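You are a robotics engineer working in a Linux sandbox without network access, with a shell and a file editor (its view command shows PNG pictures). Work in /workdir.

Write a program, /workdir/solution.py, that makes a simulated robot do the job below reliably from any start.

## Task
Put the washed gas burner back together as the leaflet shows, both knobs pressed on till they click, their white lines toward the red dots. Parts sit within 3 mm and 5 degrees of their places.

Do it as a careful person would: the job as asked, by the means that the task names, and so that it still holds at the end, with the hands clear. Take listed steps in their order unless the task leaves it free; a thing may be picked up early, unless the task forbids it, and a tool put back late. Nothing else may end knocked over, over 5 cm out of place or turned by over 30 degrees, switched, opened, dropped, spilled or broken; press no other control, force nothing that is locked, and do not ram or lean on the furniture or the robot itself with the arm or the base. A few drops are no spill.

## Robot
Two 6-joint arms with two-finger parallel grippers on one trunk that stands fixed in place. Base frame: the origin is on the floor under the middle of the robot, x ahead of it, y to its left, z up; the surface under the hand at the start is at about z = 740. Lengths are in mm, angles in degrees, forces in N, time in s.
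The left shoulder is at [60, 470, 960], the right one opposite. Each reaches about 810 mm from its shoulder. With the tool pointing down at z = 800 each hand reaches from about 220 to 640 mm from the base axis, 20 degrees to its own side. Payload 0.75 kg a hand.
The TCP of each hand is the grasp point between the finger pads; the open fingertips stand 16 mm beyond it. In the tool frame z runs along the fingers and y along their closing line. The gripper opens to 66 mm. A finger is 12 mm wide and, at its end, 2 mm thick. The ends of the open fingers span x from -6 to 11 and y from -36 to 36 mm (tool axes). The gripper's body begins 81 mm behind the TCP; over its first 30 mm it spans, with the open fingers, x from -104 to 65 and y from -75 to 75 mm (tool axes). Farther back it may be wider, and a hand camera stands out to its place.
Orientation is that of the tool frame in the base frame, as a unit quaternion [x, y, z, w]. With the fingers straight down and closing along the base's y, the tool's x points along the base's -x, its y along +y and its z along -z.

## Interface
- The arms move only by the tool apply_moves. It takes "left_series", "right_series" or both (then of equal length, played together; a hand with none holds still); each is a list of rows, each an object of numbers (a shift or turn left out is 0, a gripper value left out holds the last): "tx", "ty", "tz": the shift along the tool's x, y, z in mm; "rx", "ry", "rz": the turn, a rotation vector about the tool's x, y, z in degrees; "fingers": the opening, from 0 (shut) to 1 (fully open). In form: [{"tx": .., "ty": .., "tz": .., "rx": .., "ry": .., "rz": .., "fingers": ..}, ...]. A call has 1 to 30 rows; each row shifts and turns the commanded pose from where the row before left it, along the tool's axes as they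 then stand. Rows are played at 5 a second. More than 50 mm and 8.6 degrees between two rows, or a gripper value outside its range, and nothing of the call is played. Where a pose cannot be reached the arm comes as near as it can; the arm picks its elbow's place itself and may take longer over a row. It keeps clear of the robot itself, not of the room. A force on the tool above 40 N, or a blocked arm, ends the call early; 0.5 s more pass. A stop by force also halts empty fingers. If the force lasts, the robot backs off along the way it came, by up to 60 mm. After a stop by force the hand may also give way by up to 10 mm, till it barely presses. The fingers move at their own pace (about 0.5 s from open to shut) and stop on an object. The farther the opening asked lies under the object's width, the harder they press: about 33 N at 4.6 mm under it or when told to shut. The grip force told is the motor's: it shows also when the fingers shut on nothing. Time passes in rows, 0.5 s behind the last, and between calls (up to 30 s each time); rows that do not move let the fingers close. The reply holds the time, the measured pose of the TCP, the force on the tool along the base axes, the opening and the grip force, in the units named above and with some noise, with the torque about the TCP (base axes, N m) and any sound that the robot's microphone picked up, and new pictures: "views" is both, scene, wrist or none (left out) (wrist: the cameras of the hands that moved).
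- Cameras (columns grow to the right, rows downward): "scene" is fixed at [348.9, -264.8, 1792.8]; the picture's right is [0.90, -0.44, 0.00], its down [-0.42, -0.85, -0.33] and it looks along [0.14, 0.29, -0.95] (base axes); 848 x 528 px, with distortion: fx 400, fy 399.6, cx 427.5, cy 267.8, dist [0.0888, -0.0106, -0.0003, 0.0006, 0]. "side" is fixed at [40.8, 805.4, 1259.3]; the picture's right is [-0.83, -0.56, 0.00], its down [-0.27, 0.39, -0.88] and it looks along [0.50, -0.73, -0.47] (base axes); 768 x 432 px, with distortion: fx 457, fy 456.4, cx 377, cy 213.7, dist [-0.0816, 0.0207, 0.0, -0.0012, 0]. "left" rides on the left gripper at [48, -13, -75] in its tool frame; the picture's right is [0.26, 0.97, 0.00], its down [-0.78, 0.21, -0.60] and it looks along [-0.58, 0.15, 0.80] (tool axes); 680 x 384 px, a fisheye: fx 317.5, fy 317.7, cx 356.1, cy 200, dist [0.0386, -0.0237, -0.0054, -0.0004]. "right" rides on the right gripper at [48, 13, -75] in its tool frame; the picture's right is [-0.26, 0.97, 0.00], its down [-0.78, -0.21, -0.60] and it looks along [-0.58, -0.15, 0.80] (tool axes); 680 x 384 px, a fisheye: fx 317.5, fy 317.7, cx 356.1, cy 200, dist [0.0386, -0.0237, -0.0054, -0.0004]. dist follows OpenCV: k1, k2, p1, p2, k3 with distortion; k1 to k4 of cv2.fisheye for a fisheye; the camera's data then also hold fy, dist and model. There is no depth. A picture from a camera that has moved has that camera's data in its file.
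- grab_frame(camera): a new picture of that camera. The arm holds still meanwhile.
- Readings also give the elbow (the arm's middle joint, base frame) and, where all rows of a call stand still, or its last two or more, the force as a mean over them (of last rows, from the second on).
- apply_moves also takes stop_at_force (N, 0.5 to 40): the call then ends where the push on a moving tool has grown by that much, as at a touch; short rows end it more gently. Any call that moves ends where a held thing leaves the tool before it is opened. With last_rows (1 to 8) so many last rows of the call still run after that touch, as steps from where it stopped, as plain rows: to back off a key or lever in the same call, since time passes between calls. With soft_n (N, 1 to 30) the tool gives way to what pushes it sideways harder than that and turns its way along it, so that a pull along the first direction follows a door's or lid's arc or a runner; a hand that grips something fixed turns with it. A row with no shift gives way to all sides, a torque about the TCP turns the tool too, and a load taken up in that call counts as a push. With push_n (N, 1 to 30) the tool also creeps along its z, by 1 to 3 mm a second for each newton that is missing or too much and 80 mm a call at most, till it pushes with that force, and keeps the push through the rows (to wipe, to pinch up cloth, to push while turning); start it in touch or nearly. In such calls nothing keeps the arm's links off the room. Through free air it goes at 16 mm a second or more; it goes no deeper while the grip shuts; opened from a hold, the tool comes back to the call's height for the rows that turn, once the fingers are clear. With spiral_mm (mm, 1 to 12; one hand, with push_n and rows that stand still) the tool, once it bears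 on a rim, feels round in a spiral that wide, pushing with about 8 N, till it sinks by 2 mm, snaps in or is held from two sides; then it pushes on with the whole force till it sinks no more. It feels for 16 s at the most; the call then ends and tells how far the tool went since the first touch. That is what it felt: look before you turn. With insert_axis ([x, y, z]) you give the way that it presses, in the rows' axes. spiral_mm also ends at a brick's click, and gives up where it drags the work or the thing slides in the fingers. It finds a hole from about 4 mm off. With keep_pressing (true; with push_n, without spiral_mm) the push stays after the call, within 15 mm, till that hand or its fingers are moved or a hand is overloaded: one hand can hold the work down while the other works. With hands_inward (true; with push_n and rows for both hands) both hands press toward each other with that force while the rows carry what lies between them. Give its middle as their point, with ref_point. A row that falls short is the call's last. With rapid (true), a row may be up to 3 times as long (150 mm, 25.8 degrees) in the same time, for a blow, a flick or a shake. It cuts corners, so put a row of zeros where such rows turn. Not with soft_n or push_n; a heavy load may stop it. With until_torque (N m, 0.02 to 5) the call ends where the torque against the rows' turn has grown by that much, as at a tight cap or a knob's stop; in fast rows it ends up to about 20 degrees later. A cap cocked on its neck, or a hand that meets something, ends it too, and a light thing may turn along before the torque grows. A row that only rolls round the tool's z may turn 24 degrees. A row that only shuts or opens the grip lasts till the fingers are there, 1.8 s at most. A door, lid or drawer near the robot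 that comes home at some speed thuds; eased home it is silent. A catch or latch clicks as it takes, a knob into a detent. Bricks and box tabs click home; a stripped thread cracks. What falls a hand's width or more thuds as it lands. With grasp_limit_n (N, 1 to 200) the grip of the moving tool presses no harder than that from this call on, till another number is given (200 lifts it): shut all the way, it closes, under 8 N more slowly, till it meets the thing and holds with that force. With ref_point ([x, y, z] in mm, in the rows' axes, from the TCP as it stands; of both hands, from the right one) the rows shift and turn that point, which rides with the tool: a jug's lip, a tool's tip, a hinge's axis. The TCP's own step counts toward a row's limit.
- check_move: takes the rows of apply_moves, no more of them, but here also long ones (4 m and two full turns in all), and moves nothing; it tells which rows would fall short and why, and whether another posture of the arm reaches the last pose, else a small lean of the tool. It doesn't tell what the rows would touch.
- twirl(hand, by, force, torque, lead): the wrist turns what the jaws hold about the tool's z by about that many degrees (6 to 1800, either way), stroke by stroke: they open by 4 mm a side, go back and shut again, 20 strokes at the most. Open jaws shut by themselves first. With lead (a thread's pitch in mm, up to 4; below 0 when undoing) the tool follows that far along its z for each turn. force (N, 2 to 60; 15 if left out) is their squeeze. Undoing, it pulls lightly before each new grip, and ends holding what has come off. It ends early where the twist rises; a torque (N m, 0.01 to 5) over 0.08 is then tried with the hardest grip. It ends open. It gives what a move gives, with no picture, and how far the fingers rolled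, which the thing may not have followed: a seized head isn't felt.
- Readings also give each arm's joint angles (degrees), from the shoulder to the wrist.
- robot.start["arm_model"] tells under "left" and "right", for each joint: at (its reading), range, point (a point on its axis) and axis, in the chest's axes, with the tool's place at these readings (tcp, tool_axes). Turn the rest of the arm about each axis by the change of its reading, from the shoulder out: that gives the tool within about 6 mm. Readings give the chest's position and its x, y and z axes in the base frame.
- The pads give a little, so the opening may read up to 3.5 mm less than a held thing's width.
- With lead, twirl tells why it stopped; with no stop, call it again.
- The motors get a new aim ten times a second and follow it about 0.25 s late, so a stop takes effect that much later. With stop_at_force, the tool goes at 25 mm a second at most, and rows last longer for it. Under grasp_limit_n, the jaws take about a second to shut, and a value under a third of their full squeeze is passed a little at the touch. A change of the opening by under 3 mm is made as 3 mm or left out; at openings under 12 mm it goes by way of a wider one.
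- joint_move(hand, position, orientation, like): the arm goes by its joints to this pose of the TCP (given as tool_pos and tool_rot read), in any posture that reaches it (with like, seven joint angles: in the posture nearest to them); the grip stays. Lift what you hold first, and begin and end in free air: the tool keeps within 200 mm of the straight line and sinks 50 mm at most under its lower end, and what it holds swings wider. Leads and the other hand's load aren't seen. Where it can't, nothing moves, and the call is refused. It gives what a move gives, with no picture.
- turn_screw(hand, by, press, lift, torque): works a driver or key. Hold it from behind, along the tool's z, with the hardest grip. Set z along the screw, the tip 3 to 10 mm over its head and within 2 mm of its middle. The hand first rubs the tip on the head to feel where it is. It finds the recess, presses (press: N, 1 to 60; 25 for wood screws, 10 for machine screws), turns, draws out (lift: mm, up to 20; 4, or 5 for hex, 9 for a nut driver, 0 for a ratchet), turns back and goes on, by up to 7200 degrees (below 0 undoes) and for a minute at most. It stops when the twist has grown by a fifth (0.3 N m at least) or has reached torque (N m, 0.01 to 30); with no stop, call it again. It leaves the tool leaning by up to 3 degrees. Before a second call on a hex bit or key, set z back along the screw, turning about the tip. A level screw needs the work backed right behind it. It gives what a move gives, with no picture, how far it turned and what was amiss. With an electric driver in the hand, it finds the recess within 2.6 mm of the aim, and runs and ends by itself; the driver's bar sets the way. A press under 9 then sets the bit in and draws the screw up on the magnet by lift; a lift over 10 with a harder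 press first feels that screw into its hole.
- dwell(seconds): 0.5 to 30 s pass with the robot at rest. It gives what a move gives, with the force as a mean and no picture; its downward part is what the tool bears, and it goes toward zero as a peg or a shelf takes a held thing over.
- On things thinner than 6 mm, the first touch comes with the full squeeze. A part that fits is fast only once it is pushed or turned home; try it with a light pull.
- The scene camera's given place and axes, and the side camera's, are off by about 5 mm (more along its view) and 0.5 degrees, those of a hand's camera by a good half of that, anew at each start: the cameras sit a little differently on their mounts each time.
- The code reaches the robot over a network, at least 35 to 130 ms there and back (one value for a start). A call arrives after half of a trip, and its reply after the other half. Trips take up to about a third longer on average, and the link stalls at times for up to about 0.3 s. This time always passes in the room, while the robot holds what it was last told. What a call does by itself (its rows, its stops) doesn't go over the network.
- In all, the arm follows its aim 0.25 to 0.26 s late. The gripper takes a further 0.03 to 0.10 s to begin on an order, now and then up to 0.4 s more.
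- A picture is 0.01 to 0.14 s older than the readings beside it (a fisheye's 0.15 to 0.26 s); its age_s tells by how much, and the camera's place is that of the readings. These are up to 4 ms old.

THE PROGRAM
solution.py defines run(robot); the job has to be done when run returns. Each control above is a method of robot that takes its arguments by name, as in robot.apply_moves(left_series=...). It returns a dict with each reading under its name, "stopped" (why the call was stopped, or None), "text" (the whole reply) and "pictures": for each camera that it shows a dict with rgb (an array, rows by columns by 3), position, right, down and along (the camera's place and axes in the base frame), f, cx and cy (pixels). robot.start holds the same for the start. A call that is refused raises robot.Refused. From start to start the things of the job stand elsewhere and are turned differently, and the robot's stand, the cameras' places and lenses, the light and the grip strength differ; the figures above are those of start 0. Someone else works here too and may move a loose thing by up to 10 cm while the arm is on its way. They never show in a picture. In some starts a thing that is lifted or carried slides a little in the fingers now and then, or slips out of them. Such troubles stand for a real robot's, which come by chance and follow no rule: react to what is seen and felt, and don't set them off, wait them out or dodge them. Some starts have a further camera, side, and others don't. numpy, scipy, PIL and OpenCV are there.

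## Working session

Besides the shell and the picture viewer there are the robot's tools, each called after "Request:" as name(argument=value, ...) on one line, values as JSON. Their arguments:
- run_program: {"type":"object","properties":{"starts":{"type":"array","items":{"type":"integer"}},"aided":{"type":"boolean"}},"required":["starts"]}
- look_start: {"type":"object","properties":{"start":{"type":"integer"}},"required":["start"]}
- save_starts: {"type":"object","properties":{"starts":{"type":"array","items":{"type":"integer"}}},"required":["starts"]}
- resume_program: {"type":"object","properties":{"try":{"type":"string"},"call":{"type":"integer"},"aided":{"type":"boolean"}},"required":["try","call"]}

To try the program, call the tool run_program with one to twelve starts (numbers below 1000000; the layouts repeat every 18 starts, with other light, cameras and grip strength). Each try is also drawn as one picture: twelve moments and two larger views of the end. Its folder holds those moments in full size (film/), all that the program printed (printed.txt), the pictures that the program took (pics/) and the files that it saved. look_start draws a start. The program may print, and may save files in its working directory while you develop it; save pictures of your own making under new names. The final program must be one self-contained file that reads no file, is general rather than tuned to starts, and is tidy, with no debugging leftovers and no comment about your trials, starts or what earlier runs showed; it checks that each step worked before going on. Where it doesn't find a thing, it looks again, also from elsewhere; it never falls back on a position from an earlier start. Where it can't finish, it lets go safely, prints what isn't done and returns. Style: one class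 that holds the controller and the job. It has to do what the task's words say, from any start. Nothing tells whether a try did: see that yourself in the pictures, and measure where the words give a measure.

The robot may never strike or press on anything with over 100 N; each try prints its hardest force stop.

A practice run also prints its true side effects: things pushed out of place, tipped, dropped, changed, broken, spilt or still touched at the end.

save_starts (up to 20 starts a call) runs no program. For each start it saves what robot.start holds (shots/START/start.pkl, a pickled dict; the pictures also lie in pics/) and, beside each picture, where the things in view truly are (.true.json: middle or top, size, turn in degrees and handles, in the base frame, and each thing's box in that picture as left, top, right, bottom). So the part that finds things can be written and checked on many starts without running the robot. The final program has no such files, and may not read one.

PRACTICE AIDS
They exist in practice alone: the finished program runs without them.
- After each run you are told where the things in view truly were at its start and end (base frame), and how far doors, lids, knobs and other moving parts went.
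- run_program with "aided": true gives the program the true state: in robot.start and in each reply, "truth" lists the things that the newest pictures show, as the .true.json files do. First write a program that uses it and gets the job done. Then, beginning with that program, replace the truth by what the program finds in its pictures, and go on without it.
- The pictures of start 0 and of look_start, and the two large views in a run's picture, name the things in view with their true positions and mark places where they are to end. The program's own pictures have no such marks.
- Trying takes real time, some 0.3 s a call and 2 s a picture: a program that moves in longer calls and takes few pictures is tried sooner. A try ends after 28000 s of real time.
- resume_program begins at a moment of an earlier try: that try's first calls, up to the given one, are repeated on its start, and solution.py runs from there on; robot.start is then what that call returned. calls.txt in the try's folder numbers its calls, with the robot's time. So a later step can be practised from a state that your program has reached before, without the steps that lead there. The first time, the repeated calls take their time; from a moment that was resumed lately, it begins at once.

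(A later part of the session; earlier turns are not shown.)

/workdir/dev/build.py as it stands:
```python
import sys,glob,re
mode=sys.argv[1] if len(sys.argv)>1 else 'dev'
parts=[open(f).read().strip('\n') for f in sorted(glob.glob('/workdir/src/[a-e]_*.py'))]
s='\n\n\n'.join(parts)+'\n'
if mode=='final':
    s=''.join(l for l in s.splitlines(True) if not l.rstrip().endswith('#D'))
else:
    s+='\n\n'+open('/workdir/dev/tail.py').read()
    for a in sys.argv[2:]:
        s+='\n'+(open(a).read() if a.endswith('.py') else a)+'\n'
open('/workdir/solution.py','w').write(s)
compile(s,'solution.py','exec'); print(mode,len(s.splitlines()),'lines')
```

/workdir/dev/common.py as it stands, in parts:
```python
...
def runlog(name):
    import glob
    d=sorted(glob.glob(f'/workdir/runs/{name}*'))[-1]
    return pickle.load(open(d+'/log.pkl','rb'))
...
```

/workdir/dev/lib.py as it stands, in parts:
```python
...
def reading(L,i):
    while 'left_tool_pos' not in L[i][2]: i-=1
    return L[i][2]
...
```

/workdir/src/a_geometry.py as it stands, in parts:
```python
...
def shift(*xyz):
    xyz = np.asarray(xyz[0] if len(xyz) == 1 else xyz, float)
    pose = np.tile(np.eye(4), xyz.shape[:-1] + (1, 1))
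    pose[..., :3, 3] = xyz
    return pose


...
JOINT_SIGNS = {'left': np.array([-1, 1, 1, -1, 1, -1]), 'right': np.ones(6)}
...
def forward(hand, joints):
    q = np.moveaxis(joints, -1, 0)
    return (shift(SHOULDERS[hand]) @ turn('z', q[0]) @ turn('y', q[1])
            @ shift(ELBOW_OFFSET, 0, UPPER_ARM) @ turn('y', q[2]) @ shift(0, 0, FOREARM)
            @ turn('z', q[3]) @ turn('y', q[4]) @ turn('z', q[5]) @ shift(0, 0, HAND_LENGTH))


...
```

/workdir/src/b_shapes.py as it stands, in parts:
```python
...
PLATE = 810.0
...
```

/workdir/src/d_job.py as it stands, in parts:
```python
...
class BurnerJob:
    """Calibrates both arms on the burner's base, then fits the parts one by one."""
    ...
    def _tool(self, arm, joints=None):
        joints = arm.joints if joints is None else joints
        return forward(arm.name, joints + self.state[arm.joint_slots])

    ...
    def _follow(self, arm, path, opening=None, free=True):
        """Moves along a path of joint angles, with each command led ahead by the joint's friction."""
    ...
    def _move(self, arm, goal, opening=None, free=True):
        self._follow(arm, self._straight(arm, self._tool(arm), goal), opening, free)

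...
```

```bash
cd /workdir && dev/n 015_start0 | head -150 | grep -v ' down '; cat dev/common.py
```

```text
 8 25 base right 0.92 149 [ 9.52 -24.18 4.39 3.88 2.57 -6.25]
 10 29 base right 0.93 191 [-1.63 1.64 1.19 0.62 -0.15 0.12]
 13 40 base right 0.97 202 [-0.3 1.7 0.12 0.07 -0.1 0.06]
 16 49 base right 0.83 149 [-0.98 0.62 -0.55 -0.08 -0. 0.17]
 18 55 base right 0.91 193 [-0.26 -0.04 -1.23 -0.06 0.15 0.07]
 20 58 base right 0.96 190 [ 0.34 0.17 0.26 0.03 -0.02 -0.02]
 22 61 base right 0.98 216 [ 0.27 -0.06 -0.09 -0.03 0.01 -0.02]
 28 79 base left 0.97 163 [ -8.28 14.04 -12.29 0.05 3.39 1.35]
 31 88 base left 0.98 225 [ 4.9 8.27 1.09 0.11 -0.21 0.13]
 35 103 base left 0.95 220 [-0.98 0.08 -1.59 0.38 0.16 -0.18]
 38 114 base left 0.96 198 [ 0.02 0.46 -0.86 0.14 0.06 -0.02]
 41 123 base left 0.89 219 [ 0.24 0.35 -0.1 -0.09 0.01 0. ]
 43 130 base left 0.99 201 [-0.08 -0.03 0. -0.02 0.01 0.01]
 46 141 base left 0.95 171 [ 0.29 -0.07 0.04 -0.02 0. -0.02]
 46 141 state [ -1.75 -0.13 0.35 2.6 -2.39 -1.25 2.15 2.39 0.18 -0.12 0.07 -0.01 0.35 0.32 -0.26 -3.01 1.93 -4.11 1.21 0.51 -0.01 -0.24 -0.02 -0.11 544.57 62.7 810.18 -1.
 46 141 checkpoint prepared
 48 145 measure drip bowl 1.00 271 [594.47 320.15 742.15] -1.74 [-0.62 -1.55 -2.03]
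 48 145 MOVE drip bowl _pick left 8.64 25 28.00
 51 154 measure drip bowl 1.00 195 [595.9 319.24 742.46] -2.02 [ 1.42 -0.91 0.3 ]
 52 155 settled 0 [ 0.4 -0.84 1.15]
 55 159 settled 2 [ 0.12 0.03 -0.3 ]
 56 160 closed 2.20 2
 58 162 held 0.96 206 [-3.71 -0.83 1.07 -0.46 -0.79 -3.1 ]
 58 162 MOVE drip bowl _put left 4.00
 60 167 held 0.96 194 [-0.28 0.03 0.03 0.13 0.02 -0.5 ]
 60 167 base left 0.87 134 [ 0.37 -0.32 -0.03 -0.03 0.02 -0. ]
 73 179 inserted [ 0.75 -1.44 0.37 -0.67 0.25 0.63] False
 77 182 measure drip bowl 0.81 97 [545.41 61.64 809.92] -1.61 [ 0.06 0.37 -0.63]
 77 182 result [ 0.64 -0.96 -0.19 -0.04 0.34 0.32]
 77 182 checkpoint 0
 79 187 measure mixer tube 0.79 34 [441.91 366.56 744.09] -0.36 [-0.57 1.44 -0.08]
 79 187 MOVE mixer tube _pick left 3.80 183 28.00
 82 197 measure mixer tube 0.96 70 [441.74 367.52 744.06] -0.27 [-0.17 0.96 -0.04]
 83 198 settled 0 [-0.25 0.21 -0.61]
 86 202 settled 2 [-0.08 0.18 1.78]
 87 204 closed 14.00 15.80
 89 205 held 1.00 54 [-0.13 0.23 -0.35 0.8 -0.42 0. ]
 89 205 MOVE mixer tube _put left 3.41
 92 213 held 0.85 53 [-0.36 -0.26 -0.92 -0.59 0.65 0.01]
 92 213 base left 0.96 91 [ 0.02 -0.45 0.05 -0.07 0.03 -0.02]
 102 224 !! ['the left tool went since the first touch: [-0.8, 0.8, -9.1]', 'stopped in row 3 (left hand): it sank and bears again, or is held from two sides; the command
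 102 224 felt [-0.96 -0.73 0.65 -0.48 0.11 0.52]
 102 224 inserted [-0.96 -0.73 0.65 -0.48 0.11 0.52] False
 106 227 measure mixer tube 0.96 57 [543.33 48.34 831.33] 103.41 [-1.8 1.58 0.11]
 106 227 result [0.99 0.71 0.95 0.04 0.18 0.4 ]
 106 227 checkpoint 1
 109 237 measure mixer tube 0.94 36 [586.54 471.16 744.17] 0.58 [-0.94 -0.64 0. ]
 109 237 MOVE mixer tube _pick left 5.98 144 20.00
 111 243 measure mixer tube 0.91 69 [585.7 470.1 744.03] -0.18 [-0.84 -1.06 -0.14]
 112 245 settled 0 [ 0.43 -0.15 1.15]
 113 246 settled 0 [-0.41 -0.42 1.63]
 114 252 closed 17.60 15.80
 116 254 held 0.65 68 [ 3.11 -1.62 -3.46 -0.43 -5.01 0.07]
 116 254 MOVE mixer tube _put left 3.67
 118 260 held 0.93 43 [-1.33 1.16 -1.09 0.87 0.77 0.02]
 118 260 base left 0.98 120 [-0.02 -0.47 0.18 -0.08 0.06 0.01]
 129 286 !! ['the left tool went since the first touch: [-0.8, 1.8, -3.4]']
 129 286 felt [-1.67 0.18 0.41 -0.59 -1.79 -1.97]
 129 286 inserted [-1.67 0.18 0.41 -0.59 -1.79 -1.97] False
 134 290 measure mixer tube 0.98 46 [544.62 77.74 831.22] -48.68 [ 0.39 -1.12 0.29]
 134 290 result [-0.75 -0.32 0.8 -0.42 -1.72 -1.68]
 134 290 checkpoint 2
 136 294 measure burner head 0.78 228 [420.6 256.24 743.09] 45.91 [ 0.09 -1.11 -1.04]
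 136 294 MOVE burner head _pick left 2.06 46 35.00
 138 298 measure burner head 0.84 250 [420.66 256.07 741.83] 45.92 [ 0.06 -0.17 -1.26]
 139 300 settled 0 [-0.9 0.61 -1.16]
 140 302 settled 0 [ 0.5 -0.81 0.64]
 141 303 closed 23.00 24.20
 143 304 held 0.99 237 [-0.49 0.17 -0.23 0.13 0.17 -0.22]
 143 304 MOVE burner head _put left 1.65
 146 312 held 0.98 200 [ 0.49 -0.41 0.62 -0.56 -0.45 -0.04]
 146 312 base left 0.99 89 [-0.04 -0.25 0.11 -0.04 0.01 -0. ]
 164 327 inserted [-1.32 0.49 -1.5 0.44 0.63 0.59] False
 168 331 measure burner head 0.93 164 [544.84 61.92 820.34] 133.16 [-0.49 0.78 -0.36]
 168 331 result [-0.45 0.39 -1.86 0.37 -1.19 0.17]
 168 331 checkpoint 3
 174 349 measure flame ring 0.86 243 [ 445.71 -211.2 744.28] 4.66 [1.15 1.52 0.16]
 174 349 MOVE flame ring _pick right 6.13 510 42.00
 177 360 measure flame ring 1.00 234 [ 445.44 -211.66 744.3 ] 5.11 [-0.28 -0.45 0.02]
 178 361 settled 0 [0.02 1.34 1.03]
 182 366 settled 3 [-0.9 0.17 -1.54]
 183 368 closed 17.30 17.70
 185 369 held 0.97 219 [-0.3 -1.53 0.11 0.24 -0.44 -0.22]
 185 369 MOVE flame ring _put right 4.26
 188 380 held 0.84 256 [ 0.19 0.18 0.27 0.32 -2.26 -0.83]
 188 380 base right 0.82 57 [ 0.05 0.92 0.4 0.09 -0.02 0.08]
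 198 389 inserted [-0.48 -1.89 0.61 -0.73 0.09 -0.11] False
 202 392 measure flame ring 0.49 193 [546.48 63.79 859.82] 117.80 [-0.78 -0.95 -2.21]
 202 392 result [-0.05 -1.47 2.27 -2.97 -1.73 -0.3 ]
 202 392 checkpoint 4
 205 402 measure burner crown 0.99 73 [ 508.12 -300.74 743.73] 2.92 [-1.61 -0.43 -0.34]
 205 402 MOVE burner crown _pick right 6.25 260 48.00
 207 408 measure burner crown 0.95 104 [ 508.66 -301.09 743.35] 3.08 [ 0.54 -0.36 -0.38]
 208 410 settled 0 [ 0.02 0.77 -0.2 ]
 209 411 settled 0 [0.39 0.74 0.93]
import pickle, json, numpy as np, cv2
from PIL import Image
def load(i): return pickle.load(open(f'/workdir/shots/{i}/start.pkl','rb'))
def truth(i,cam='scene'): return json.load(open(f'/workdir/shots/{i}/pics/000_{cam}.true.json'))['things']
def save(name,img): Image.fromarray(np.ascontiguousarray(img).astype(np.uint8)).save(f'/workdir/v/{name}.png')
def tile(ims,cols):
    h=max(i.shape[0] for i in ims); w=max(i.shape[1] for i in ims)
    rows=(len(ims)+cols-1)//cols
    out=np.zeros((rows*h,cols*w,3),np.uint8)
    for k,i in enumerate(ims):
        if i.ndim==2: i=np.dstack([i]*3)
        out[k//cols*h:k//cols*h+i.shape[0],k%cols*w:k%cols*w+i.shape[1]]=i
    return out
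def runlog(name):
    import glob
    d=sorted(glob.glob(f'/workdir/runs/{name}*'))[-1]
    return pickle.load(open(d+'/log.pkl','rb'))
def pics(L):
    out=[]
    for i,(n,k,r) in enumerate(L):
        for c,p in (r.get('pictures') or {}).items(): out.append((i,c,p))
    return out
def camT(p):
    R=np.array([p['right'],p['down'],p['along']],float).T
    u,_,v=np.linalg.svd(R); T=np.eye(4); T[:3,:3]=u@v; T[:3,3]=p['position']; return T
def proj_c(p,X):
    X=np.asarray(X,float); d=p['dist']
    x,y,z=X[...,0],X[...,1],X[...,2]
    if p['model']=='fisheye':
        r=np.hypot(x,y)+1e-9; t=np.arctan2(r,z); t2=t*t
        s=t*(1+t2*(d[0]+t2*(d[1]+t2*(d[2]+t2*d[3]))))/r
        u,v=x*s,y*s
    else:
        x=x/z;y=y/z;r2=x*x+y*y; k=1+r2*(d[0]+r2*(d[1]+r2*d[4]))
        u=x*k+2*d[2]*x*y+d[3]*(r2+2*x*x); v=y*k+d[2]*(r2+2*y*y)+2*d[3]*x*y
    return np.stack([p['cx']+p['f']*u,p['cy']+p['fy']*v],-1)
def proj(p,X,T=None):
    if T is None: T=camT(p)
    return proj_c(p,(np.asarray(X,float)-T[:3,3])@T[:3,:3])
def rays_c(p,uv):
    uv=np.asarray(uv,float); d=p['dist']
    a=np.stack([(uv[...,0]-p['cx'])/p['f'],(uv[...,1]-p['cy'])/p['fy']],-1)
    rd=np.linalg.norm(a,axis=-1)+1e-9; t=rd.copy()
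    for _ in range(20):
        t2=t*t; t=rd/(1+t2*(d[0]+t2*(d[1]+t2*(d[2]+t2*d[3]))))
    return np.concatenate([a*(np.sin(t)/rd)[...,None],np.cos(t)[...,None]],-1)
def rect(p,O,ex,ey,nx,ny,T=None):
    g=np.asarray(O,float)+np.arange(nx)[None,:,None]*np.asarray(ex,float)+np.arange(ny)[:,None,None]*np.asarray(ey,float)
    uv=proj(p,g,T).astype(np.float32)
    return cv2.remap(p['rgb'],uv[...,0],uv[...,1],cv2.INTER_CUBIC)
```

```bash
cd /workdir && cat > dev/trace.py <<'E'
from replay import *
run,a,b=sys.argv[1],int(sys.argv[2]),int(sys.argv[3]); name=sys.argv[4] if len(sys.argv)>4 else None
L=runlog(run)
for i in range(a,min(b+1,len(L))):
    n,k,r=L[i]
    if 'refused' in r: print(i,n,'REFUSED',r['refused']); continue
    h=next((h for h in ('left','right') if h+'_series' in k or k.get('hand')==h or k.get('camera')==h),'right')
    rr=reading(L,i); q=np.array(rr[h+'_joint angles'])[[0,1,3,4,5,6]]*JOINT_SIGNS[h]
    th=[t for t in r.get('truth',[]) if name and name in t['name']]
    t=min(th,key=lambda t:np.linalg.norm(np.array(t['centre'])-rr[h+'_tool_pos'])) if th else None
    print(i,n[:5],h[0],len(k.get(h+'_series',[])),np.array(rr[h+'_tool_pos']),q,np.array(rr[h+'_contact_force']),rr[h+'_opening'],'' if t is None else '%s y%d t%d f%d'%([int(c) for c in t['centre']],t['yaw'],t['tilt'],t['foot_top_z'][0]))
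E
cd dev; python trace.py 015_start0 268 283 prong | sed 's/  */ /g'; python trace.py 015_start0 323 336 prong | sed 's/  */ /g'
```

```text
268 apply r 5 [ 566.9 -227.9 791.4] [ 34. 39.9 95.3 -70.9 25.9 104.5] [-7.7 -4.5 3.9] 33.5 [578, -202, 790] y-90 t2 f742
269 apply r 3 [ 568. -228. 791.3] [ 33.9 40. 95. -70.3 25.9 103.7] [-9.1 -5.6 3.8] 19.4 [579, -201, 790] y-90 t2 f742
270 apply r 5 [ 567.3 -227.2 819.5] [ 33.9 36.3 94.8 -61.9 27.5 94.4] [ 1.2 0.6 -8.1] 19.4 [578, -201, 817] y-91 t3 f769
271 grab_ r 0 [ 567.3 -227.2 819.5] [ 33.9 36.3 94.8 -61.9 27.5 94.4] [ 1.2 0.6 -8.1] 19.4 [578, -201, 817] y-91 t3 f769
272 apply r 24 [608. -8.5 902.7] [39.2 54.3 44. 5.6 36.7 -0.3] [2.8 2.8 1.9] 19.4 [594, 14, 892] y-45 t1 f845
273 grab_ r 0 [608. -8.5 902.7] [39.2 54.3 44. 5.6 36.7 -0.3] [2.8 2.8 1.9] 19.4 [594, 14, 892] y-45 t1 f845
274 apply r 4 [607.6 -11.5 885.3] [39.2 52.2 53.8 6.5 24.4 -1.6] [16.4 12.9 -3.9] 19.4 [593, 13, 874] y-45 t4 f827
275 apply r 1 [608.2 -10.8 885.7] [39.2 52.2 54. 6.8 23.7 -2.2] [14.4 11. -4.2] 19.4 [593, 13, 874] y-44 t4 f827
276 apply r 1 [608.8 -10.5 886.5] [39.2 52.2 54.1 7. 23.3 -2.3] [ 9.9 8.7 -3. ] 19.4 [594, 14, 875] y-44 t5 f828
277 apply r 1 [609.2 -11. 886.6] [39.2 52.1 54.1 6.6 23.2 -1.7] [ 0.3 -0.5 -3.3] 19.4 [594, 14, 875] y-45 t5 f828
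278 apply r 1 [609.8 -10.5 887.5] [39.2 52.1 54.1 6.6 22.9 -1.7] [ 5.3 4.4 -2.1] 19.4 [595, 14, 876] y-45 t5 f829
279 apply r 3 [612.1 0.1 865.9] [40.1 55. 55. 4.8 15.3 0.8] [-6.5 -5.2 0.3] 19.4 [597, 26, 856] y-47 t14 f809
280 apply r 2 [612.3 -0.1 866.1] [40.1 55. 54.9 4.6 15.3 0.8] [ 1.8 1.7 -3. ] 19.4 [597, 26, 856] y-47 t14 f809
281 apply r 2 [613.1 -1. 866.7] [40. 55. 54.9 3.9 15.3 1.4] [-1.5 -1.8 -3.7] 34.6 [598, 27, 856] y-53 t15 f810
282 apply r 5 [588.9 -24.2 896.8] [39.9 44.6 69.3 3.4 10.8 1.7] [12. 9.4 -4.3] 34.6 [624, 39, 850] y-88 t71 f809
283 grab_ r 0 [588.9 -24.2 896.8] [39.9 44.6 69.3 3.4 10.8 1.7] [12. 9.4 -4.3] 34.6 [635, 44, 844] y-85 t73 f807
323 apply r 6 [ 636.9 -351.4 864.9] [ 0.6 50.9 53.4 36.2 73.4 90.3] [-2.5 1. 3.2] 24.8 [636, -302, 790] y-90 t3 f741
324 grab_ r 0 [ 636.9 -351.4 864.9] [ 0.6 50.9 53.4 36.2 73.4 90.3] [-2.5 1. 3.2] 24.8 [636, -302, 790] y-90 t3 f741
325 apply r 4 [ 637. -343.2 857.3] [ 1.2 52.5 52. 36.8 74. 87.6] [-14.8 -0.6 1.2] 24.8 [636, -302, 790] y-90 t3 f741
326 apply r 3 [ 640. -346.6 857.1] [ 0.8 53.4 50.2 36.6 75. 87.8] [-16.9 -0.9 0.4] 24.8 [636, -302, 790] y-90 t3 f741
327 apply r 4 [ 640.8 -331.9 841. ] [ 2.3 55. 50.3 36.8 72.8 87.9] [ 2.7 -0.2 3.8] 24.8 [636, -302, 790] y-90 t3 f741
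328 apply r 3 [ 640.3 -335.6 835.9] [ 1.9 55.5 50.3 36.9 72.9 88. ] [ 2.7 -0.1 1.9] 24.8 [636, -302, 790] y-90 t3 f741
329 apply r 3 [ 636.7 -333.9 830.8] [ 2. 55.6 51.4 37.3 72.6 87.2] [17.9 0.9 -2.6] 24.8 [636, -302, 790] y-90 t3 f741
330 apply r 4 [ 639.7 -332.2 839.8] [ 2.3 54.6 51.4 37.1 72. 87.9] [ 6.7 -0.1 -4.4] 24.8 [636, -302, 790] y-90 t3 f741
331 apply r 3 [ 641.9 -333.4 843.7] [ 2.2 54.5 50.7 37. 72.4 87.9] [-5.2 1. -2.7] 24.8 [636, -302, 790] y-90 t3 f741
332 apply r 4 [ 640.9 -334.3 838.6] [ 2.2 54.9 50.8 36.7 72.2 87.8] [2.7 0.7 1.7] 24.8 [636, -302, 790] y-90 t3 f741
333 apply r 3 [ 639.1 -333.2 838.4] [ 2.3 55. 50.9 36.7 72.6 87.8] [-3.7 -0.9 1.8] 24.8 [636, -302, 790] y-90 t3 f741
334 apply r 3 [ 638.6 -333. 838.3] [ 2.3 55. 50.9 36.7 72.8 87.7] [-8.7 -0.8 1.3] 8.6 [635, -302, 790] y-90 t3 f741
335 apply r 5 [ 637.4 -331.4 871.5] [ 2.4 52.8 48.6 36. 76.8 90.5] [-7.8 0.4 -1.4] 0.0 [636, -302, 790] y-90 t3 f741
```

```bash
cd /workdir && for s in 2 12; do echo == $s; dev/n 015_start$s | grep -v ' down \|checkpoint\| base \|settled [0-2]' | cut -c1-135| tail -n +12 | awk '/pan prong/{p=1} p'; done
```

```text
== 2
 273 552 measure pan prong 0.91 93 [ 602.46 -298.52 744.2 ] -93.59 [ 0.33 -4.01 -0.1 ]
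 273 552 MOVE pan prong _pick right 4.74 168 38.00
 276 562 measure pan prong 0.86 145 [ 603.32 -297.72 744.15] -92.20 [ 0.86 0.8 -0.04]
 283 571 settled 3 [-0.07 -0.03 -0.87]
 284 573 closed 19.40 20
 286 574 held 0.81 200 [-0.7 0. 0.94 0.01 0.61 0.82]
 286 574 MOVE pan prong _put right 2.72
 290 594 held 0.80 152 [-0.63 1.95 0.79 1.5 0.55 -0.05]
 306 608 inserted [-1.2 2.64 1.46 0.61 0.74 -0.01] False
 310 612 measure pan prong 0.95 64 [ 623.2 -132.01 811.23] -49.23 [-0.22 -0.81 -0.47]
 310 612 result [-0.99 1.14 1.42 1.41 -1.06 -1.19]
 313 621 measure pan prong 0.76 100 [ 603.88 -398.01 743.73] -92.42 [-1.31 -1.5 -0.57]
 313 621 MOVE pan prong _pick right 0.39 5 10.00
 316 629 measure pan prong 0.91 130 [ 603.67 -396.33 744.63] -90.67 [-0.21 1.68 0.9 ]
 320 636 closed 8.40 8.70
 322 637 held 0.95 77 [ 1.25 0.18 0.18 0.51 1.47 -0.07]
 322 637 MOVE pan prong _put right 0.14
 324 643 held 0.74 43 [-0.15 0.4 0.5 0.51 0.15 -0.02]
 337 655 inserted [-0.96 0.4 1.09 0.16 0.56 -0.09] False
 341 659 measure pan prong 0.82 50 [ 484.78 -124.96 812.23] -137.55 [-0.54 0.8 0.92]
 341 659 result [-0.78 -0.59 2.32 -0.15 0.55 0.5 ]
 343 664 measure pan prong 0.81 108 [ 662.7 -298.51 744.33] -93.42 [-2.42 -4.04 0. ]
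 343 664 MOVE pan prong _pick right 17.50 61 35.00
 346 673 measure pan prong 0.89 98 [ 664.05 -298.03 744.1 ] -90.65 [ 1.35 0.48 -0.24]
 351 680 settled 3 [0.64 0.67 0.55]
 352 681 closed 8.80 8.70
 354 683 held 0.90 92 [ 0.2 1.07 1.98 0.63 -0.5 -0.06]
 354 683 MOVE pan prong _pass right 13.32 159 75.00
 357 692 held 0.99 90 [ 1.3 -2.34 -3.74 -2.1 -1.83 0.67]
 365 709 closed 19.40 20
 372 724 held 0.52 222 [-0.57 3.48 0.54 2.69 0.9 0.67]
 372 724 MOVE pan prong _pass left 14.62 143 150.00
 375 733 held 0.62 223 [ 0.15 -0.09 -0.52 -0.05 -0.14 0.43]
 380 746 closed 8.60 8.70
 387 761 held 0.96 27 [ 1.14 -0.07 0.93 -0.18 0.61 -0.33]
 387 761 MOVE pan prong _pass right 9.23 170 50.00
 389 766 held 1.00 28 [ 0.13 -0.09 0.19 -0.02 -0.36 -0.06]
 394 780 closed 19.40 20
 401 793 held 0.75 180 [ 0.06 -0.11 -1.96 0.91 -0.14 -0.22]
 401 793 MOVE pan prong _put left 3.45
 404 802 held 0.90 155 [-0.31 0.09 -4.49 0.63 0.35 -0.44]
 410 826 !! ['the left tool went since the first touch: [2.8, -1.4, -0.7]']
 410 826 felt [ 1.33 -10.72 17.69 -4.05 -0.71 -0.42]
 410 826 inserted [ 1.33 -10.72 17.69 -4.05 -0.71 -0.42] False
 413 828 held 0.89 132 [ 0.31 -6.18 1.03 -8.08 -0.4 -0.14]
 431 845 inserted [ 0.53 -2.6 -0.56 -0.92 -0.49 -0.22] False
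 435 849 measure pan prong 0.81 117 [631.62 4.03 810.01] 41.68 [-1.03 0.66 0.19]
 435 849 result [-0.03 -1.17 -0.13 -1.08 -1.43 -0.24]
 440 865 measure pan prong 0.83 124 [ 659.63 -399.97 744.21] -93.74 [ 0.43 -3.5 -0.1 ]
 440 865 MOVE pan prong _pick right 15.27 47 28.00
 442 869 measure pan prong 0.82 137 [ 660.3 -400.69 744.56] -91.43 [ 0.68 -0.72 0.35]
 450 881 settled 5 [ 2.66 -2.15 4.57]
 450 881 Traceback (most recent call last):
 BurnerJob(robot).run()
<run_path>.Setback: the fingers do not get round the pan prong

== 12
 270 528 measure pan prong 0.95 78 [ 517.6 -252.11 744.2 ] -94.03 [ 2. -2.81 -0.04]
 270 528 MOVE pan prong _pick right 5.42 154 44.00
 272 533 measure pan prong 0.86 78 [ 517.03 -251.61 744.21] -93.59 [-0.58 0.5 0.01]
 276 539 closed 19.40 20
 278 541 held 0.91 128 [ 0.11 0.95 -0.01 -0.89 -0.4 0.7 ]
 278 541 MOVE pan prong _put right 2.85
 280 546 held 0.92 156 [-0.09 -0.36 0.1 -0.73 0.17 0.34]
 293 558 inserted [ 0.01 2.79 0.1 0.93 -0.33 0.22] False
 297 561 measure pan prong 0.87 119 [560.36 27.5 809.94] -45.70 [-0.42 -0.21 -0.3 ]
 297 561 result [-0.12 2.19 -0.1 -0.36 -0.05 0.98]
 299 566 measure pan prong 0.92 102 [ 518.05 -150.91 744.38] -93.54 [-0.41 -3.61 0.18]
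 299 566 MOVE pan prong _pick right 0.88 6 20.00
 301 570 measure pan prong 0.86 113 [ 517.69 -151.5 744.77] -90.78 [-0.36 -0.59 0.39]
 306 577 settled 3 [-0.66 0.46 -0.12]
 307 579 closed 8.40 8.70
 309 580 held 0.87 104 [ 0.36 -0.27 1.13 0.25 0.29 0.59]
 309 580 MOVE pan prong _put right 0.47
 311 587 held 0.83 66 [ 1.56 0.53 -4.77 0.61 -1.5 -0.87]
 326 599 inserted [-1.44 -0.23 0.48 -0.5 1.03 -0.01] False
 330 604 measure pan prong 0.58 38 [421.5 30.26 810.26] -136.88 [ 0.55 -0.46 -0.25]
 330 604 result [-1.3 0.52 0.32 0.45 0.84 -0.23]
 332 609 measure pan prong 0.94 104 [ 576.34 -252.83 744.21] -93.01 [-2.26 -3.62 0.01]
 332 609 MOVE pan prong _pick right 13.07 63 10.00
 335 618 measure pan prong 1.00 96 [ 576.64 -252.5 744.05] -89.82 [ 0.3 0.33 -0.17]
 339 623 closed 8.90 8.70
 341 625 held 0.99 102 [-0.29 0.96 1.96 0.19 -0.31 0.06]
 341 625 MOVE pan prong _pass right 12.68 159 75.00
 344 634 held 0.99 102 [ 1.46 -7.96 -3.27 -5.17 -2.31 0.25]
 350 648 closed 19.40 20
 357 663 held 0.56 223 [-2.36 -0.23 -1.24 0.54 1.61 3.05]
 357 663 MOVE pan prong _put left 6.21
 359 669 held 0.69 154 [ 1.04 1.76 -0.12 1.61 -0.97 1.47]
 368 693 !! ['the left tool went since the first touch: [0.0, 0.3, -4.5]']
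 368 693 felt [ 0.38 -5.82 12.07 2.55 -1.9 -1.52]
 369 710 !! ['the left tool went since the first touch: [1.2, -1.8, -5.8]']
 369 710 felt [ 0.48 -8.05 6.23 2.24 -2.31 -0.37]
 370 724 !! ['the left tool went since the first touch: [0.7, -1.3, -5.7]', 'stopped in row 3 (left hand): it sank and bears again, or 
 370 724 felt [ 0.01 -9.66 0.5 1.72 -2.14 -1. ]
 370 724 inserted [ 0.01 -9.66 0.5 1.72 -2.14 -1. ] False
 375 728 measure pan prong 0.11 159 [571.05 158.25 805.87] 44.03 [ 1.89 1.67 -4.74]
 375 728 result [-0.72 -9.91 0.76 1.64 -1.89 -1.07]
 381 746 measure pan prong 0.79 136 [ 570.24 -158.02 744.47] -94.77 [ 3.78 -1.8 0.27]
 381 746 MOVE pan prong _pick right 11.26 88 35.00
 383 750 measure pan prong 0.83 126 [ 569.93 -158.95 744.75] -91.85 [-0.31 -0.93 0.27]
 388 756 closed 8.90 8.70
 390 758 held 0.86 102 [-1.83 1.32 0.18 1.43 1.82 -0.61]
 390 758 MOVE pan prong _pass right 10.55 174 75.00
 393 766 held 0.21 136 [-23.77 -0.94 1.56 -0.11 15.5 0.1 ]
 399 780 closed 0.00 20
 400 782 Traceback (most recent call last):
 BurnerJob(robot).run()
<run_path>.Setback: the fingers did not close on the pan prong
```

```bash
cd /workdir && cat > /tmp/exp1.py <<'E'
def main(robot):
    J = BurnerJob(robot); J.state[24:] = 545, 70, PLATE, 0
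    arm = J.arms[1]
    plain = J._play
    mode = [0]
    def play(arm, commands, opening=None, rest=1, **o):
        if mode[0] and len(commands):
            commands = list(commands)
            last = commands[-1]
            for k in range(mode[0]):
                commands += [last + (0, 0, 0, 0, 0, 1.5), last]
            rest = 0
        return plain(arm, commands, opening, rest, **o)
    J._play = play
    rng = np.random.default_rng(1)
    for q in ([2, 46, 51, 37, 72, 88], [20, 42, 54, 6, 24, -2], [10, 20, 90, 5, 60, 10]):
        home = forward('right', np.array(q, float))
        J._follow(arm, np.linspace(arm.joints, q, 8)[1:])
        for m in (0, 1, 2):
            mode[0] = m; out = []
            for k in range(10):
                goal = shift(rng.uniform(-1, 1, 3) * (3, 3, 8)) @ home
                J._move(arm, goal)
                out.append((J._tool(arm) - goal)[:3, 3])
            out = np.array(out)
            print(q, m, 'rms', np.sqrt((out ** 2).mean(0)), 'z', out[:, 2])
        mode[0] = 0
E
python dev/build.py dev /tmp/exp1.py
```

```text
dev 1457 lines
```

Request:
run_program(starts=[0])

```text
start 0: the program ran to its end; ended at 162 s after 94 calls; force stops 0; side effects: none; picture: runs/016_start0/film.png
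truly, at the start (base frame, mm): boiling ring middle [526.0, 70.0, 791.0], turned -91.0 degrees; drip bowl middle [590.0, 328.0, 752.0], turned 6.0 degrees; mixer tube middle [437.0, 372.0, 755.0], turned 122.0 degrees; mixer tube middle [580.0, 477.0, 755.0], turned -45.0 degrees; burner head middle [414.0, 266.0, 770.0], turned 167.0 degrees; flame ring middle [448.0, -206.0, 750.0], turned -90.0 degrees; burner crown middle [512.0, -294.0, 757.0], turned -177.0 degrees; burner cap middle [398.0, -317.0, 752.0], turned 37.0 degrees; pan prong middle [578.0, -202.0, 790.0], turned -90.0 degrees; pan prong middle [638.0, -202.0, 790.0], turned -90.0 degrees; pan prong middle [578.0, -302.0, 790.0], turned -90.0 degrees; pan prong middle [638.0, -302.0, 790.0], turned -90.0 degrees; gas knob middle [367.0, 447.0, 756.0], turned 42.0 degrees; gas knob middle [455.0, 425.0, 756.0], turned -88.0 degrees; cream prong tray middle [523.0, -261.0, 751.0], turned -90.0 degrees; cream bowl tray middle [501.0, 352.0, 746.0], turned -88.0 degrees
truly, at the end (base frame, mm): boiling ring middle [526.0, 70.0, 791.0], turned -91.0 degrees; drip bowl middle [590.0, 328.0, 752.0], turned 6.0 degrees; mixer tube middle [437.0, 372.0, 755.0], turned 122.0 degrees; mixer tube middle [580.0, 477.0, 755.0], turned -45.0 degrees; burner head middle [414.0, 266.0, 770.0], turned 167.0 degrees; flame ring middle [448.0, -206.0, 750.0], turned -90.0 degrees; burner crown middle [512.0, -294.0, 757.0], turned -177.0 degrees; burner cap middle [398.0, -317.0, 752.0], turned 37.0 degrees; pan prong middle [578.0, -202.0, 790.0], turned -90.0 degrees; pan prong middle [638.0, -202.0, 790.0], turned -90.0 degrees; pan prong middle [578.0, -302.0, 790.0], turned -90.0 degrees; pan prong middle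 [638.0, -302.0, 790.0], turned -90.0 degrees; gas knob middle [367.0, 447.0, 756.0], turned 42.0 degrees; gas knob middle [455.0, 425.0, 756.0], turned -88.0 degrees; cream prong tray middle [523.0, -261.0, 751.0], turned -90.0 degrees; spray rose middle [640.0, -555.0, 754.0], turned -90.0 degrees
[2, 46, 51, 37, 72, 88] 0 rms [0.58 1.37 2.08] z [-3.27  1.68 -1.95  1.84  0.1   1.39 -2.47  3.4  -1.18 -1.27]
[2, 46, 51, 37, 72, 88] 1 rms [1.66 0.94 2.85] z [ 2.69  0.56 -3.7   5.7  -2.87 -2.29 -1.47  3.01 -1.65  0.39]
[2, 46, 51, 37, 72, 88] 2 rms [0.65 2.16 2.09] z [-1.98  1.73 -2.02  3.34 -2.98  1.15  1.67 -1.34  0.96 -2.42]
[20, 42, 54, 6, 24, -2] 0 rms [0.67 1.07 2.61] z [ 2.87  0.77  2.13  0.04 -0.84 -3.32  4.89 -2.89  3.09  1.04]
[20, 42, 54, 6, 24, -2] 1 rms [0.62 1.49 2.97] z [-1.4  -2.76 -1.54  5.38  0.45 -4.47  2.99 -1.83  3.8  -0.47]
[20, 42, 54, 6, 24, -2] 2 rms [0.98 2.64 2.07] z [ 0.2  -1.   -2.68  2.73 -2.23 -3.04  3.37 -1.19 -0.45  0.34]
[10, 20, 90, 5, 60, 10] 0 rms [1.44 1.27 0.89] z [ 0.45 -0.11  0.82 -1.1   0.56 -0.76  1.33 -0.19 -0.5   1.67]
[10, 20, 90, 5, 60, 10] 1 rms [1.13 0.72 1.68] z [ 0.57 -2.79  3.2  -1.1  -0.71 -0.42  1.77 -2.21  0.06 -0.16]
[10, 20, 90, 5, 60, 10] 2 rms [1.13 1.04 1.58] z [ 1.82 -0.69  2.23 -1.86  0.41 -0.61  1.19 -2.85  1.63 -0.29]
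```

```bash
cd /workdir && dev/x <<'E'
L=runlog('016'); C=commands(L)
K=np.array([43,265,227,78,37,10.4])
def jac6(h,q):
    T=forward(h,q+1e-4*np.vstack([np.zeros(6),np.eye(6)]))
    dp=(T[1:,:3,3]-T[0,:3,3])/1e3; dr=Rotation.from_matrix(T[1:,:3,:3]@T[0,:3,:3].T).as_rotvec()
    return np.hstack([dp,dr]).T/np.radians(1e-4)
prev=None
for i,h,Q,q,r in C[:34]:
    W=np.r_[r[h+'_contact_force'],r[h+'_moment']]
    tau=-jac6(h,q).T@W
    if prev is not None: print(i,len(Q)-1,'dq',q-prev,'lag',Q[-1]-q,'tau',tau)
    prev=q
print(L[5][2]['text'])
E
```

```text
2 4 dq [ 0.5  0.   0.2 -0.6 -0.4 -0.1] lag [ 0.14 -2.09  0.74 -0.7  -0.61 -0.1 ] tau [ 1.28 -0.18  1.8  -0.18  1.94 -0.06]
3 4 dq [-0.8 -0.1 -1.5  0.   1.1  0.6] lag [ 0.13 -0.45  0.04 -0.87 -0.55 -0.15] tau [-0.99 -0.6  -1.91  0.2  -1.74 -0.  ]
4 3 dq [ 0.5  0.   0.2 -0.3 -0.4 -0.2] lag [ 0.24 -2.11  0.69 -0.79 -0.59 -0.16] tau [ 0.85 -1.49  0.35  0.19  1.36  0.  ]
5 4 dq [ 0.  -1.4  1.9  0.1 -0.4 -0.2] lag [ 0.34 -2.22  1.31 -0.43 -1.05 -0.4 ] tau [ 2.34  0.54  3.72 -0.12  3.6   0.02]
6 4 dq [ 0.2  0.   1.1  0.3 -1.3 -0.7] lag [ 0.23 -0.18  0.32 -0.51 -0.34 -0.02] tau [ 1.02  1.56  1.83 -0.16  0.95  0.05]
7 4 dq [-0.7  0.1 -0.7  0.   0.8 -0.2] lag [ 0.1   0.38 -1.2  -0.77  0.42  0.64] tau [-1.96 -0.63 -2.98  0.25 -2.73  0.02]
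8 4 dq [ 0.4  0.1 -0.4  0.   0.6  1. ] lag [ 0.26 -1.27 -1.55 -0.99  0.63  0.55] tau [ 0.3  -2.91 -1.41  0.53  0.26 -0.01]
9 4 dq [ 0.  -0.3 -1.6 -0.5  1.3  0.9] lag [ 0.24 -1.08 -0.99 -0.88  0.1   0.13] tau [-0.04 -2.75 -1.85  0.55 -0.3   0.02]
10 4 dq [ 0.2  1.4 -0.4  0.  -1.1 -0.5] lag [ 0.18  0.57 -1.44 -0.59  0.21  0.1 ] tau [-1.06 -0.62 -2.93  0.46 -2.93  0.03]
11 4 dq [-0.6 -1.1  1.   0.3  0.6 -0.2] lag [ 0.06 -1.15 -0.78 -0.72  0.54  0.18] tau [ 1.73  0.31  3.38 -0.15  3.6   0.02]
12 4 dq [ 0.4  1.  -1.6 -0.1 -0.1  0. ] lag [ 0.12 -0.2   0.07 -0.82 -0.04 -0.11] tau [ 1.05  1.44  1.99 -0.24  1.28 -0.02]
13 4 dq [ 0.1 -0.4  0.2 -0.3  0.5  0.6] lag [ 0.12 -1.55 -0.14 -0.7   0.26  0.16] tau [ 1.41 -0.7   1.97 -0.07  2.71  0.01]
14 5 dq [ 0.  -1.   4.1  0.8 -1.9 -1.6] lag [ 0.11 -1.39 -0.41 -0.77 -0.01  0.23] tau [ 1.04 -0.49  1.73  0.01  2.05  0.04]
15 5 dq [ 0.  -0.1 -2.7 -0.5  1.2  1.1] lag [ 0.18 -1.33 -0.23 -0.89 -0.04  0.24] tau [ 1.54 -0.06  1.9   0.08  2.    0.01]
16 5 dq [-0.3  1.  -0.5 -0.2  0.4  0.7] lag [-0.02  0.14 -0.5  -0.75 -0.02 -0.34] tau [-1.92 -1.01 -3.39  0.2  -3.01 -0.02]
17 4 dq [ 0.2  0.   0.3  0.2 -0.6 -1. ] lag [ 0.3  -1.51  0.01 -0.61 -0.1  -0.17] tau [ 1.5  -0.74  1.88  0.06  2.37  0.02]
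18 4 dq [ 0.3 -0.5  1.   0.1 -0.3  0.3] lag [ 0.2  -1.73  0.13 -0.63 -0.25 -0.26] tau [ 0.82 -1.15  0.31  0.32  1.09 -0.01]
19 5 dq [-0.5  0.8 -2.7 -0.3  1.3  0.1] lag [-0.05 -0.21 -0.02 -0.68 -0.16 -0.16] tau [-1.54 -0.41 -2.03  0.16 -2.01  0.02]
20 5 dq [-0.1 -1.1  3.   0.5 -1.3 -0.6] lag [ 0.03 -1.67  0.05 -0.75  0.01 -0.15] tau [ 0.93 -0.85  1.57  0.04  2.18  0.03]
21 5 dq [ 0.6  1.6 -2.4 -0.4  0.7  0.6] lag [ 0.21 -0.25 -0.29 -0.84 -0.1   0.01] tau [-1.15 -0.46 -2.11  0.28 -2.07  0.01]
22 7 dq [-0.8 -1.5  2.8  0.3 -1.  -1. ] lag [ 0.09 -1.54 -0.41 -0.75  0.07  0.11] tau [ 0.78 -0.99  0.66  0.17  1.31  0.02]
23 7 dq [ 1.1  1.5 -2.4 -0.2  0.5  0.8] lag [ 0.04 -0.29 -0.28 -0.79 -0.07  0.01] tau [-0.49  1.06  0.09 -0.14 -0.59 -0.  ]
24 7 dq [-0.7 -1.7  2.1  0.  -0.3  0. ] lag [-0.02 -1.53 -0.28 -0.77  0.29  0.02] tau [ 2.27  0.27  3.49 -0.11  3.48  0.03]
25 7 dq [-0.1  1.6 -2.8  0.1  0.9  0.1] lag [-0.01  0.06 -0.66 -0.85  0.13 -0.31] tau [-1.62 -0.77 -2.59  0.12 -2.32 -0.04]
26 6 dq [ 0.3 -0.1  0.9 -0.2 -0.5 -0.3] lag [ 0.17 -1.4  -0.52 -0.8   0.27  0.22] tau [ 0.22 -1.09  0.52  0.14  1.29  0.02]
27 7 dq [ 0.  -1.4  0.9  0.3  0.3  0.5] lag [ 0.14 -1.65  0.13 -0.84 -0.09 -0.03] tau [ 2.24 -0.21  3.05 -0.06  3.33  0.01]
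28 7 dq [ 0.1  1.3 -1.8 -0.6  0.   0.2] lag [ 0.16 -0.15 -0.28 -0.71 -0.12 -0.04] tau [-0.45  1.05  0.33 -0.15 -0.38  0.02]
29 7 dq [-0.2 -0.8  3.5  0.8 -1.7 -1.6] lag [-0.01 -1.58  0.04 -0.66 -0.03  0.04] tau [ 0.92 -0.95  0.9   0.15  1.55  0.01]
30 7 dq [-0.5  0.7 -3.7 -0.5  2.6  1.4] lag [ 0.19 -0.08 -0.41 -0.83 -0.02  0.21] tau [ 0.3   0.4  -0.03  0.15 -0.29  0.03]
31 7 dq [ 0.7 -0.8  3.8  0.4 -2.7 -1.3] lag [ 0.2  -1.68 -0.08 -0.67  0.14  0.08] tau [ 0.86 -0.64  1.97 -0.05  2.38  0.06]
32 30 dq [ 17.6  -3.1   0.6 -31.  -45.3 -88.3] lag [ 0.18 -2.15  0.53 -0.72 -0.88 -0.05] tau [-0.13 -1.81  0.05  0.05  0.31  0.07]
33 3 dq [ 0.2 -0.2  0.  -0.7 -0.5 -0.2] lag [ 0.15 -1.99  0.54 -0.33 -0.85 -0.74] tau [ 0.48 -2.37  0.3  -0.03  0.62 -0.08]
34 3 dq [-0.2  0.   0.   0.4 -0.8 -1.2] lag [-0.15 -2.11  1.15  0.47 -1.21 -0.96] tau [ 1.01 -1.15  1.51  0.1   1.2   0.01]
clock: 11.3
left_tool_pos: [308.3, 173.4, 1073.0]
left_tool_rot: [0.002, 1.0, 0.007, -0.006]
left_contact_force: [1.2, -1.2, 2.0]
left_moment: [0.1, 0.04, 0.0]
left_opening: 65.9
left_finger_force: 0.0
left_joint angles: [50.0, 6.1, 0.0, 80.0, 0.1, 95.0, 49.8]
left_elbow: [118.0, 399.9, 1252.0]
right_tool_pos: [651.2, -334.3, 933.3]
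right_tool_rot: [0.694, 0.644, 0.283, -0.154]
right_contact_force: [19.3, 0.3, 0.3]
right_moment: [-0.12, 0.15, 0.1]
right_opening: 65.9
right_finger_force: 0.1
right_joint angles: [2.1, 45.3, 0.0, 51.8, 36.9, 71.9, 88.0]
right_elbow: [314.8, -461.1, 1128.9]
right joints allow a turn about the tool's z of: [80.0, -260.0]
chest position: [-0.0, 0.1, 960.0]
chest axes: [[1.0, 0.0, 0.0], [0.0, 1.0, 0.0], [0.0, 0.0, 1.0]]
```

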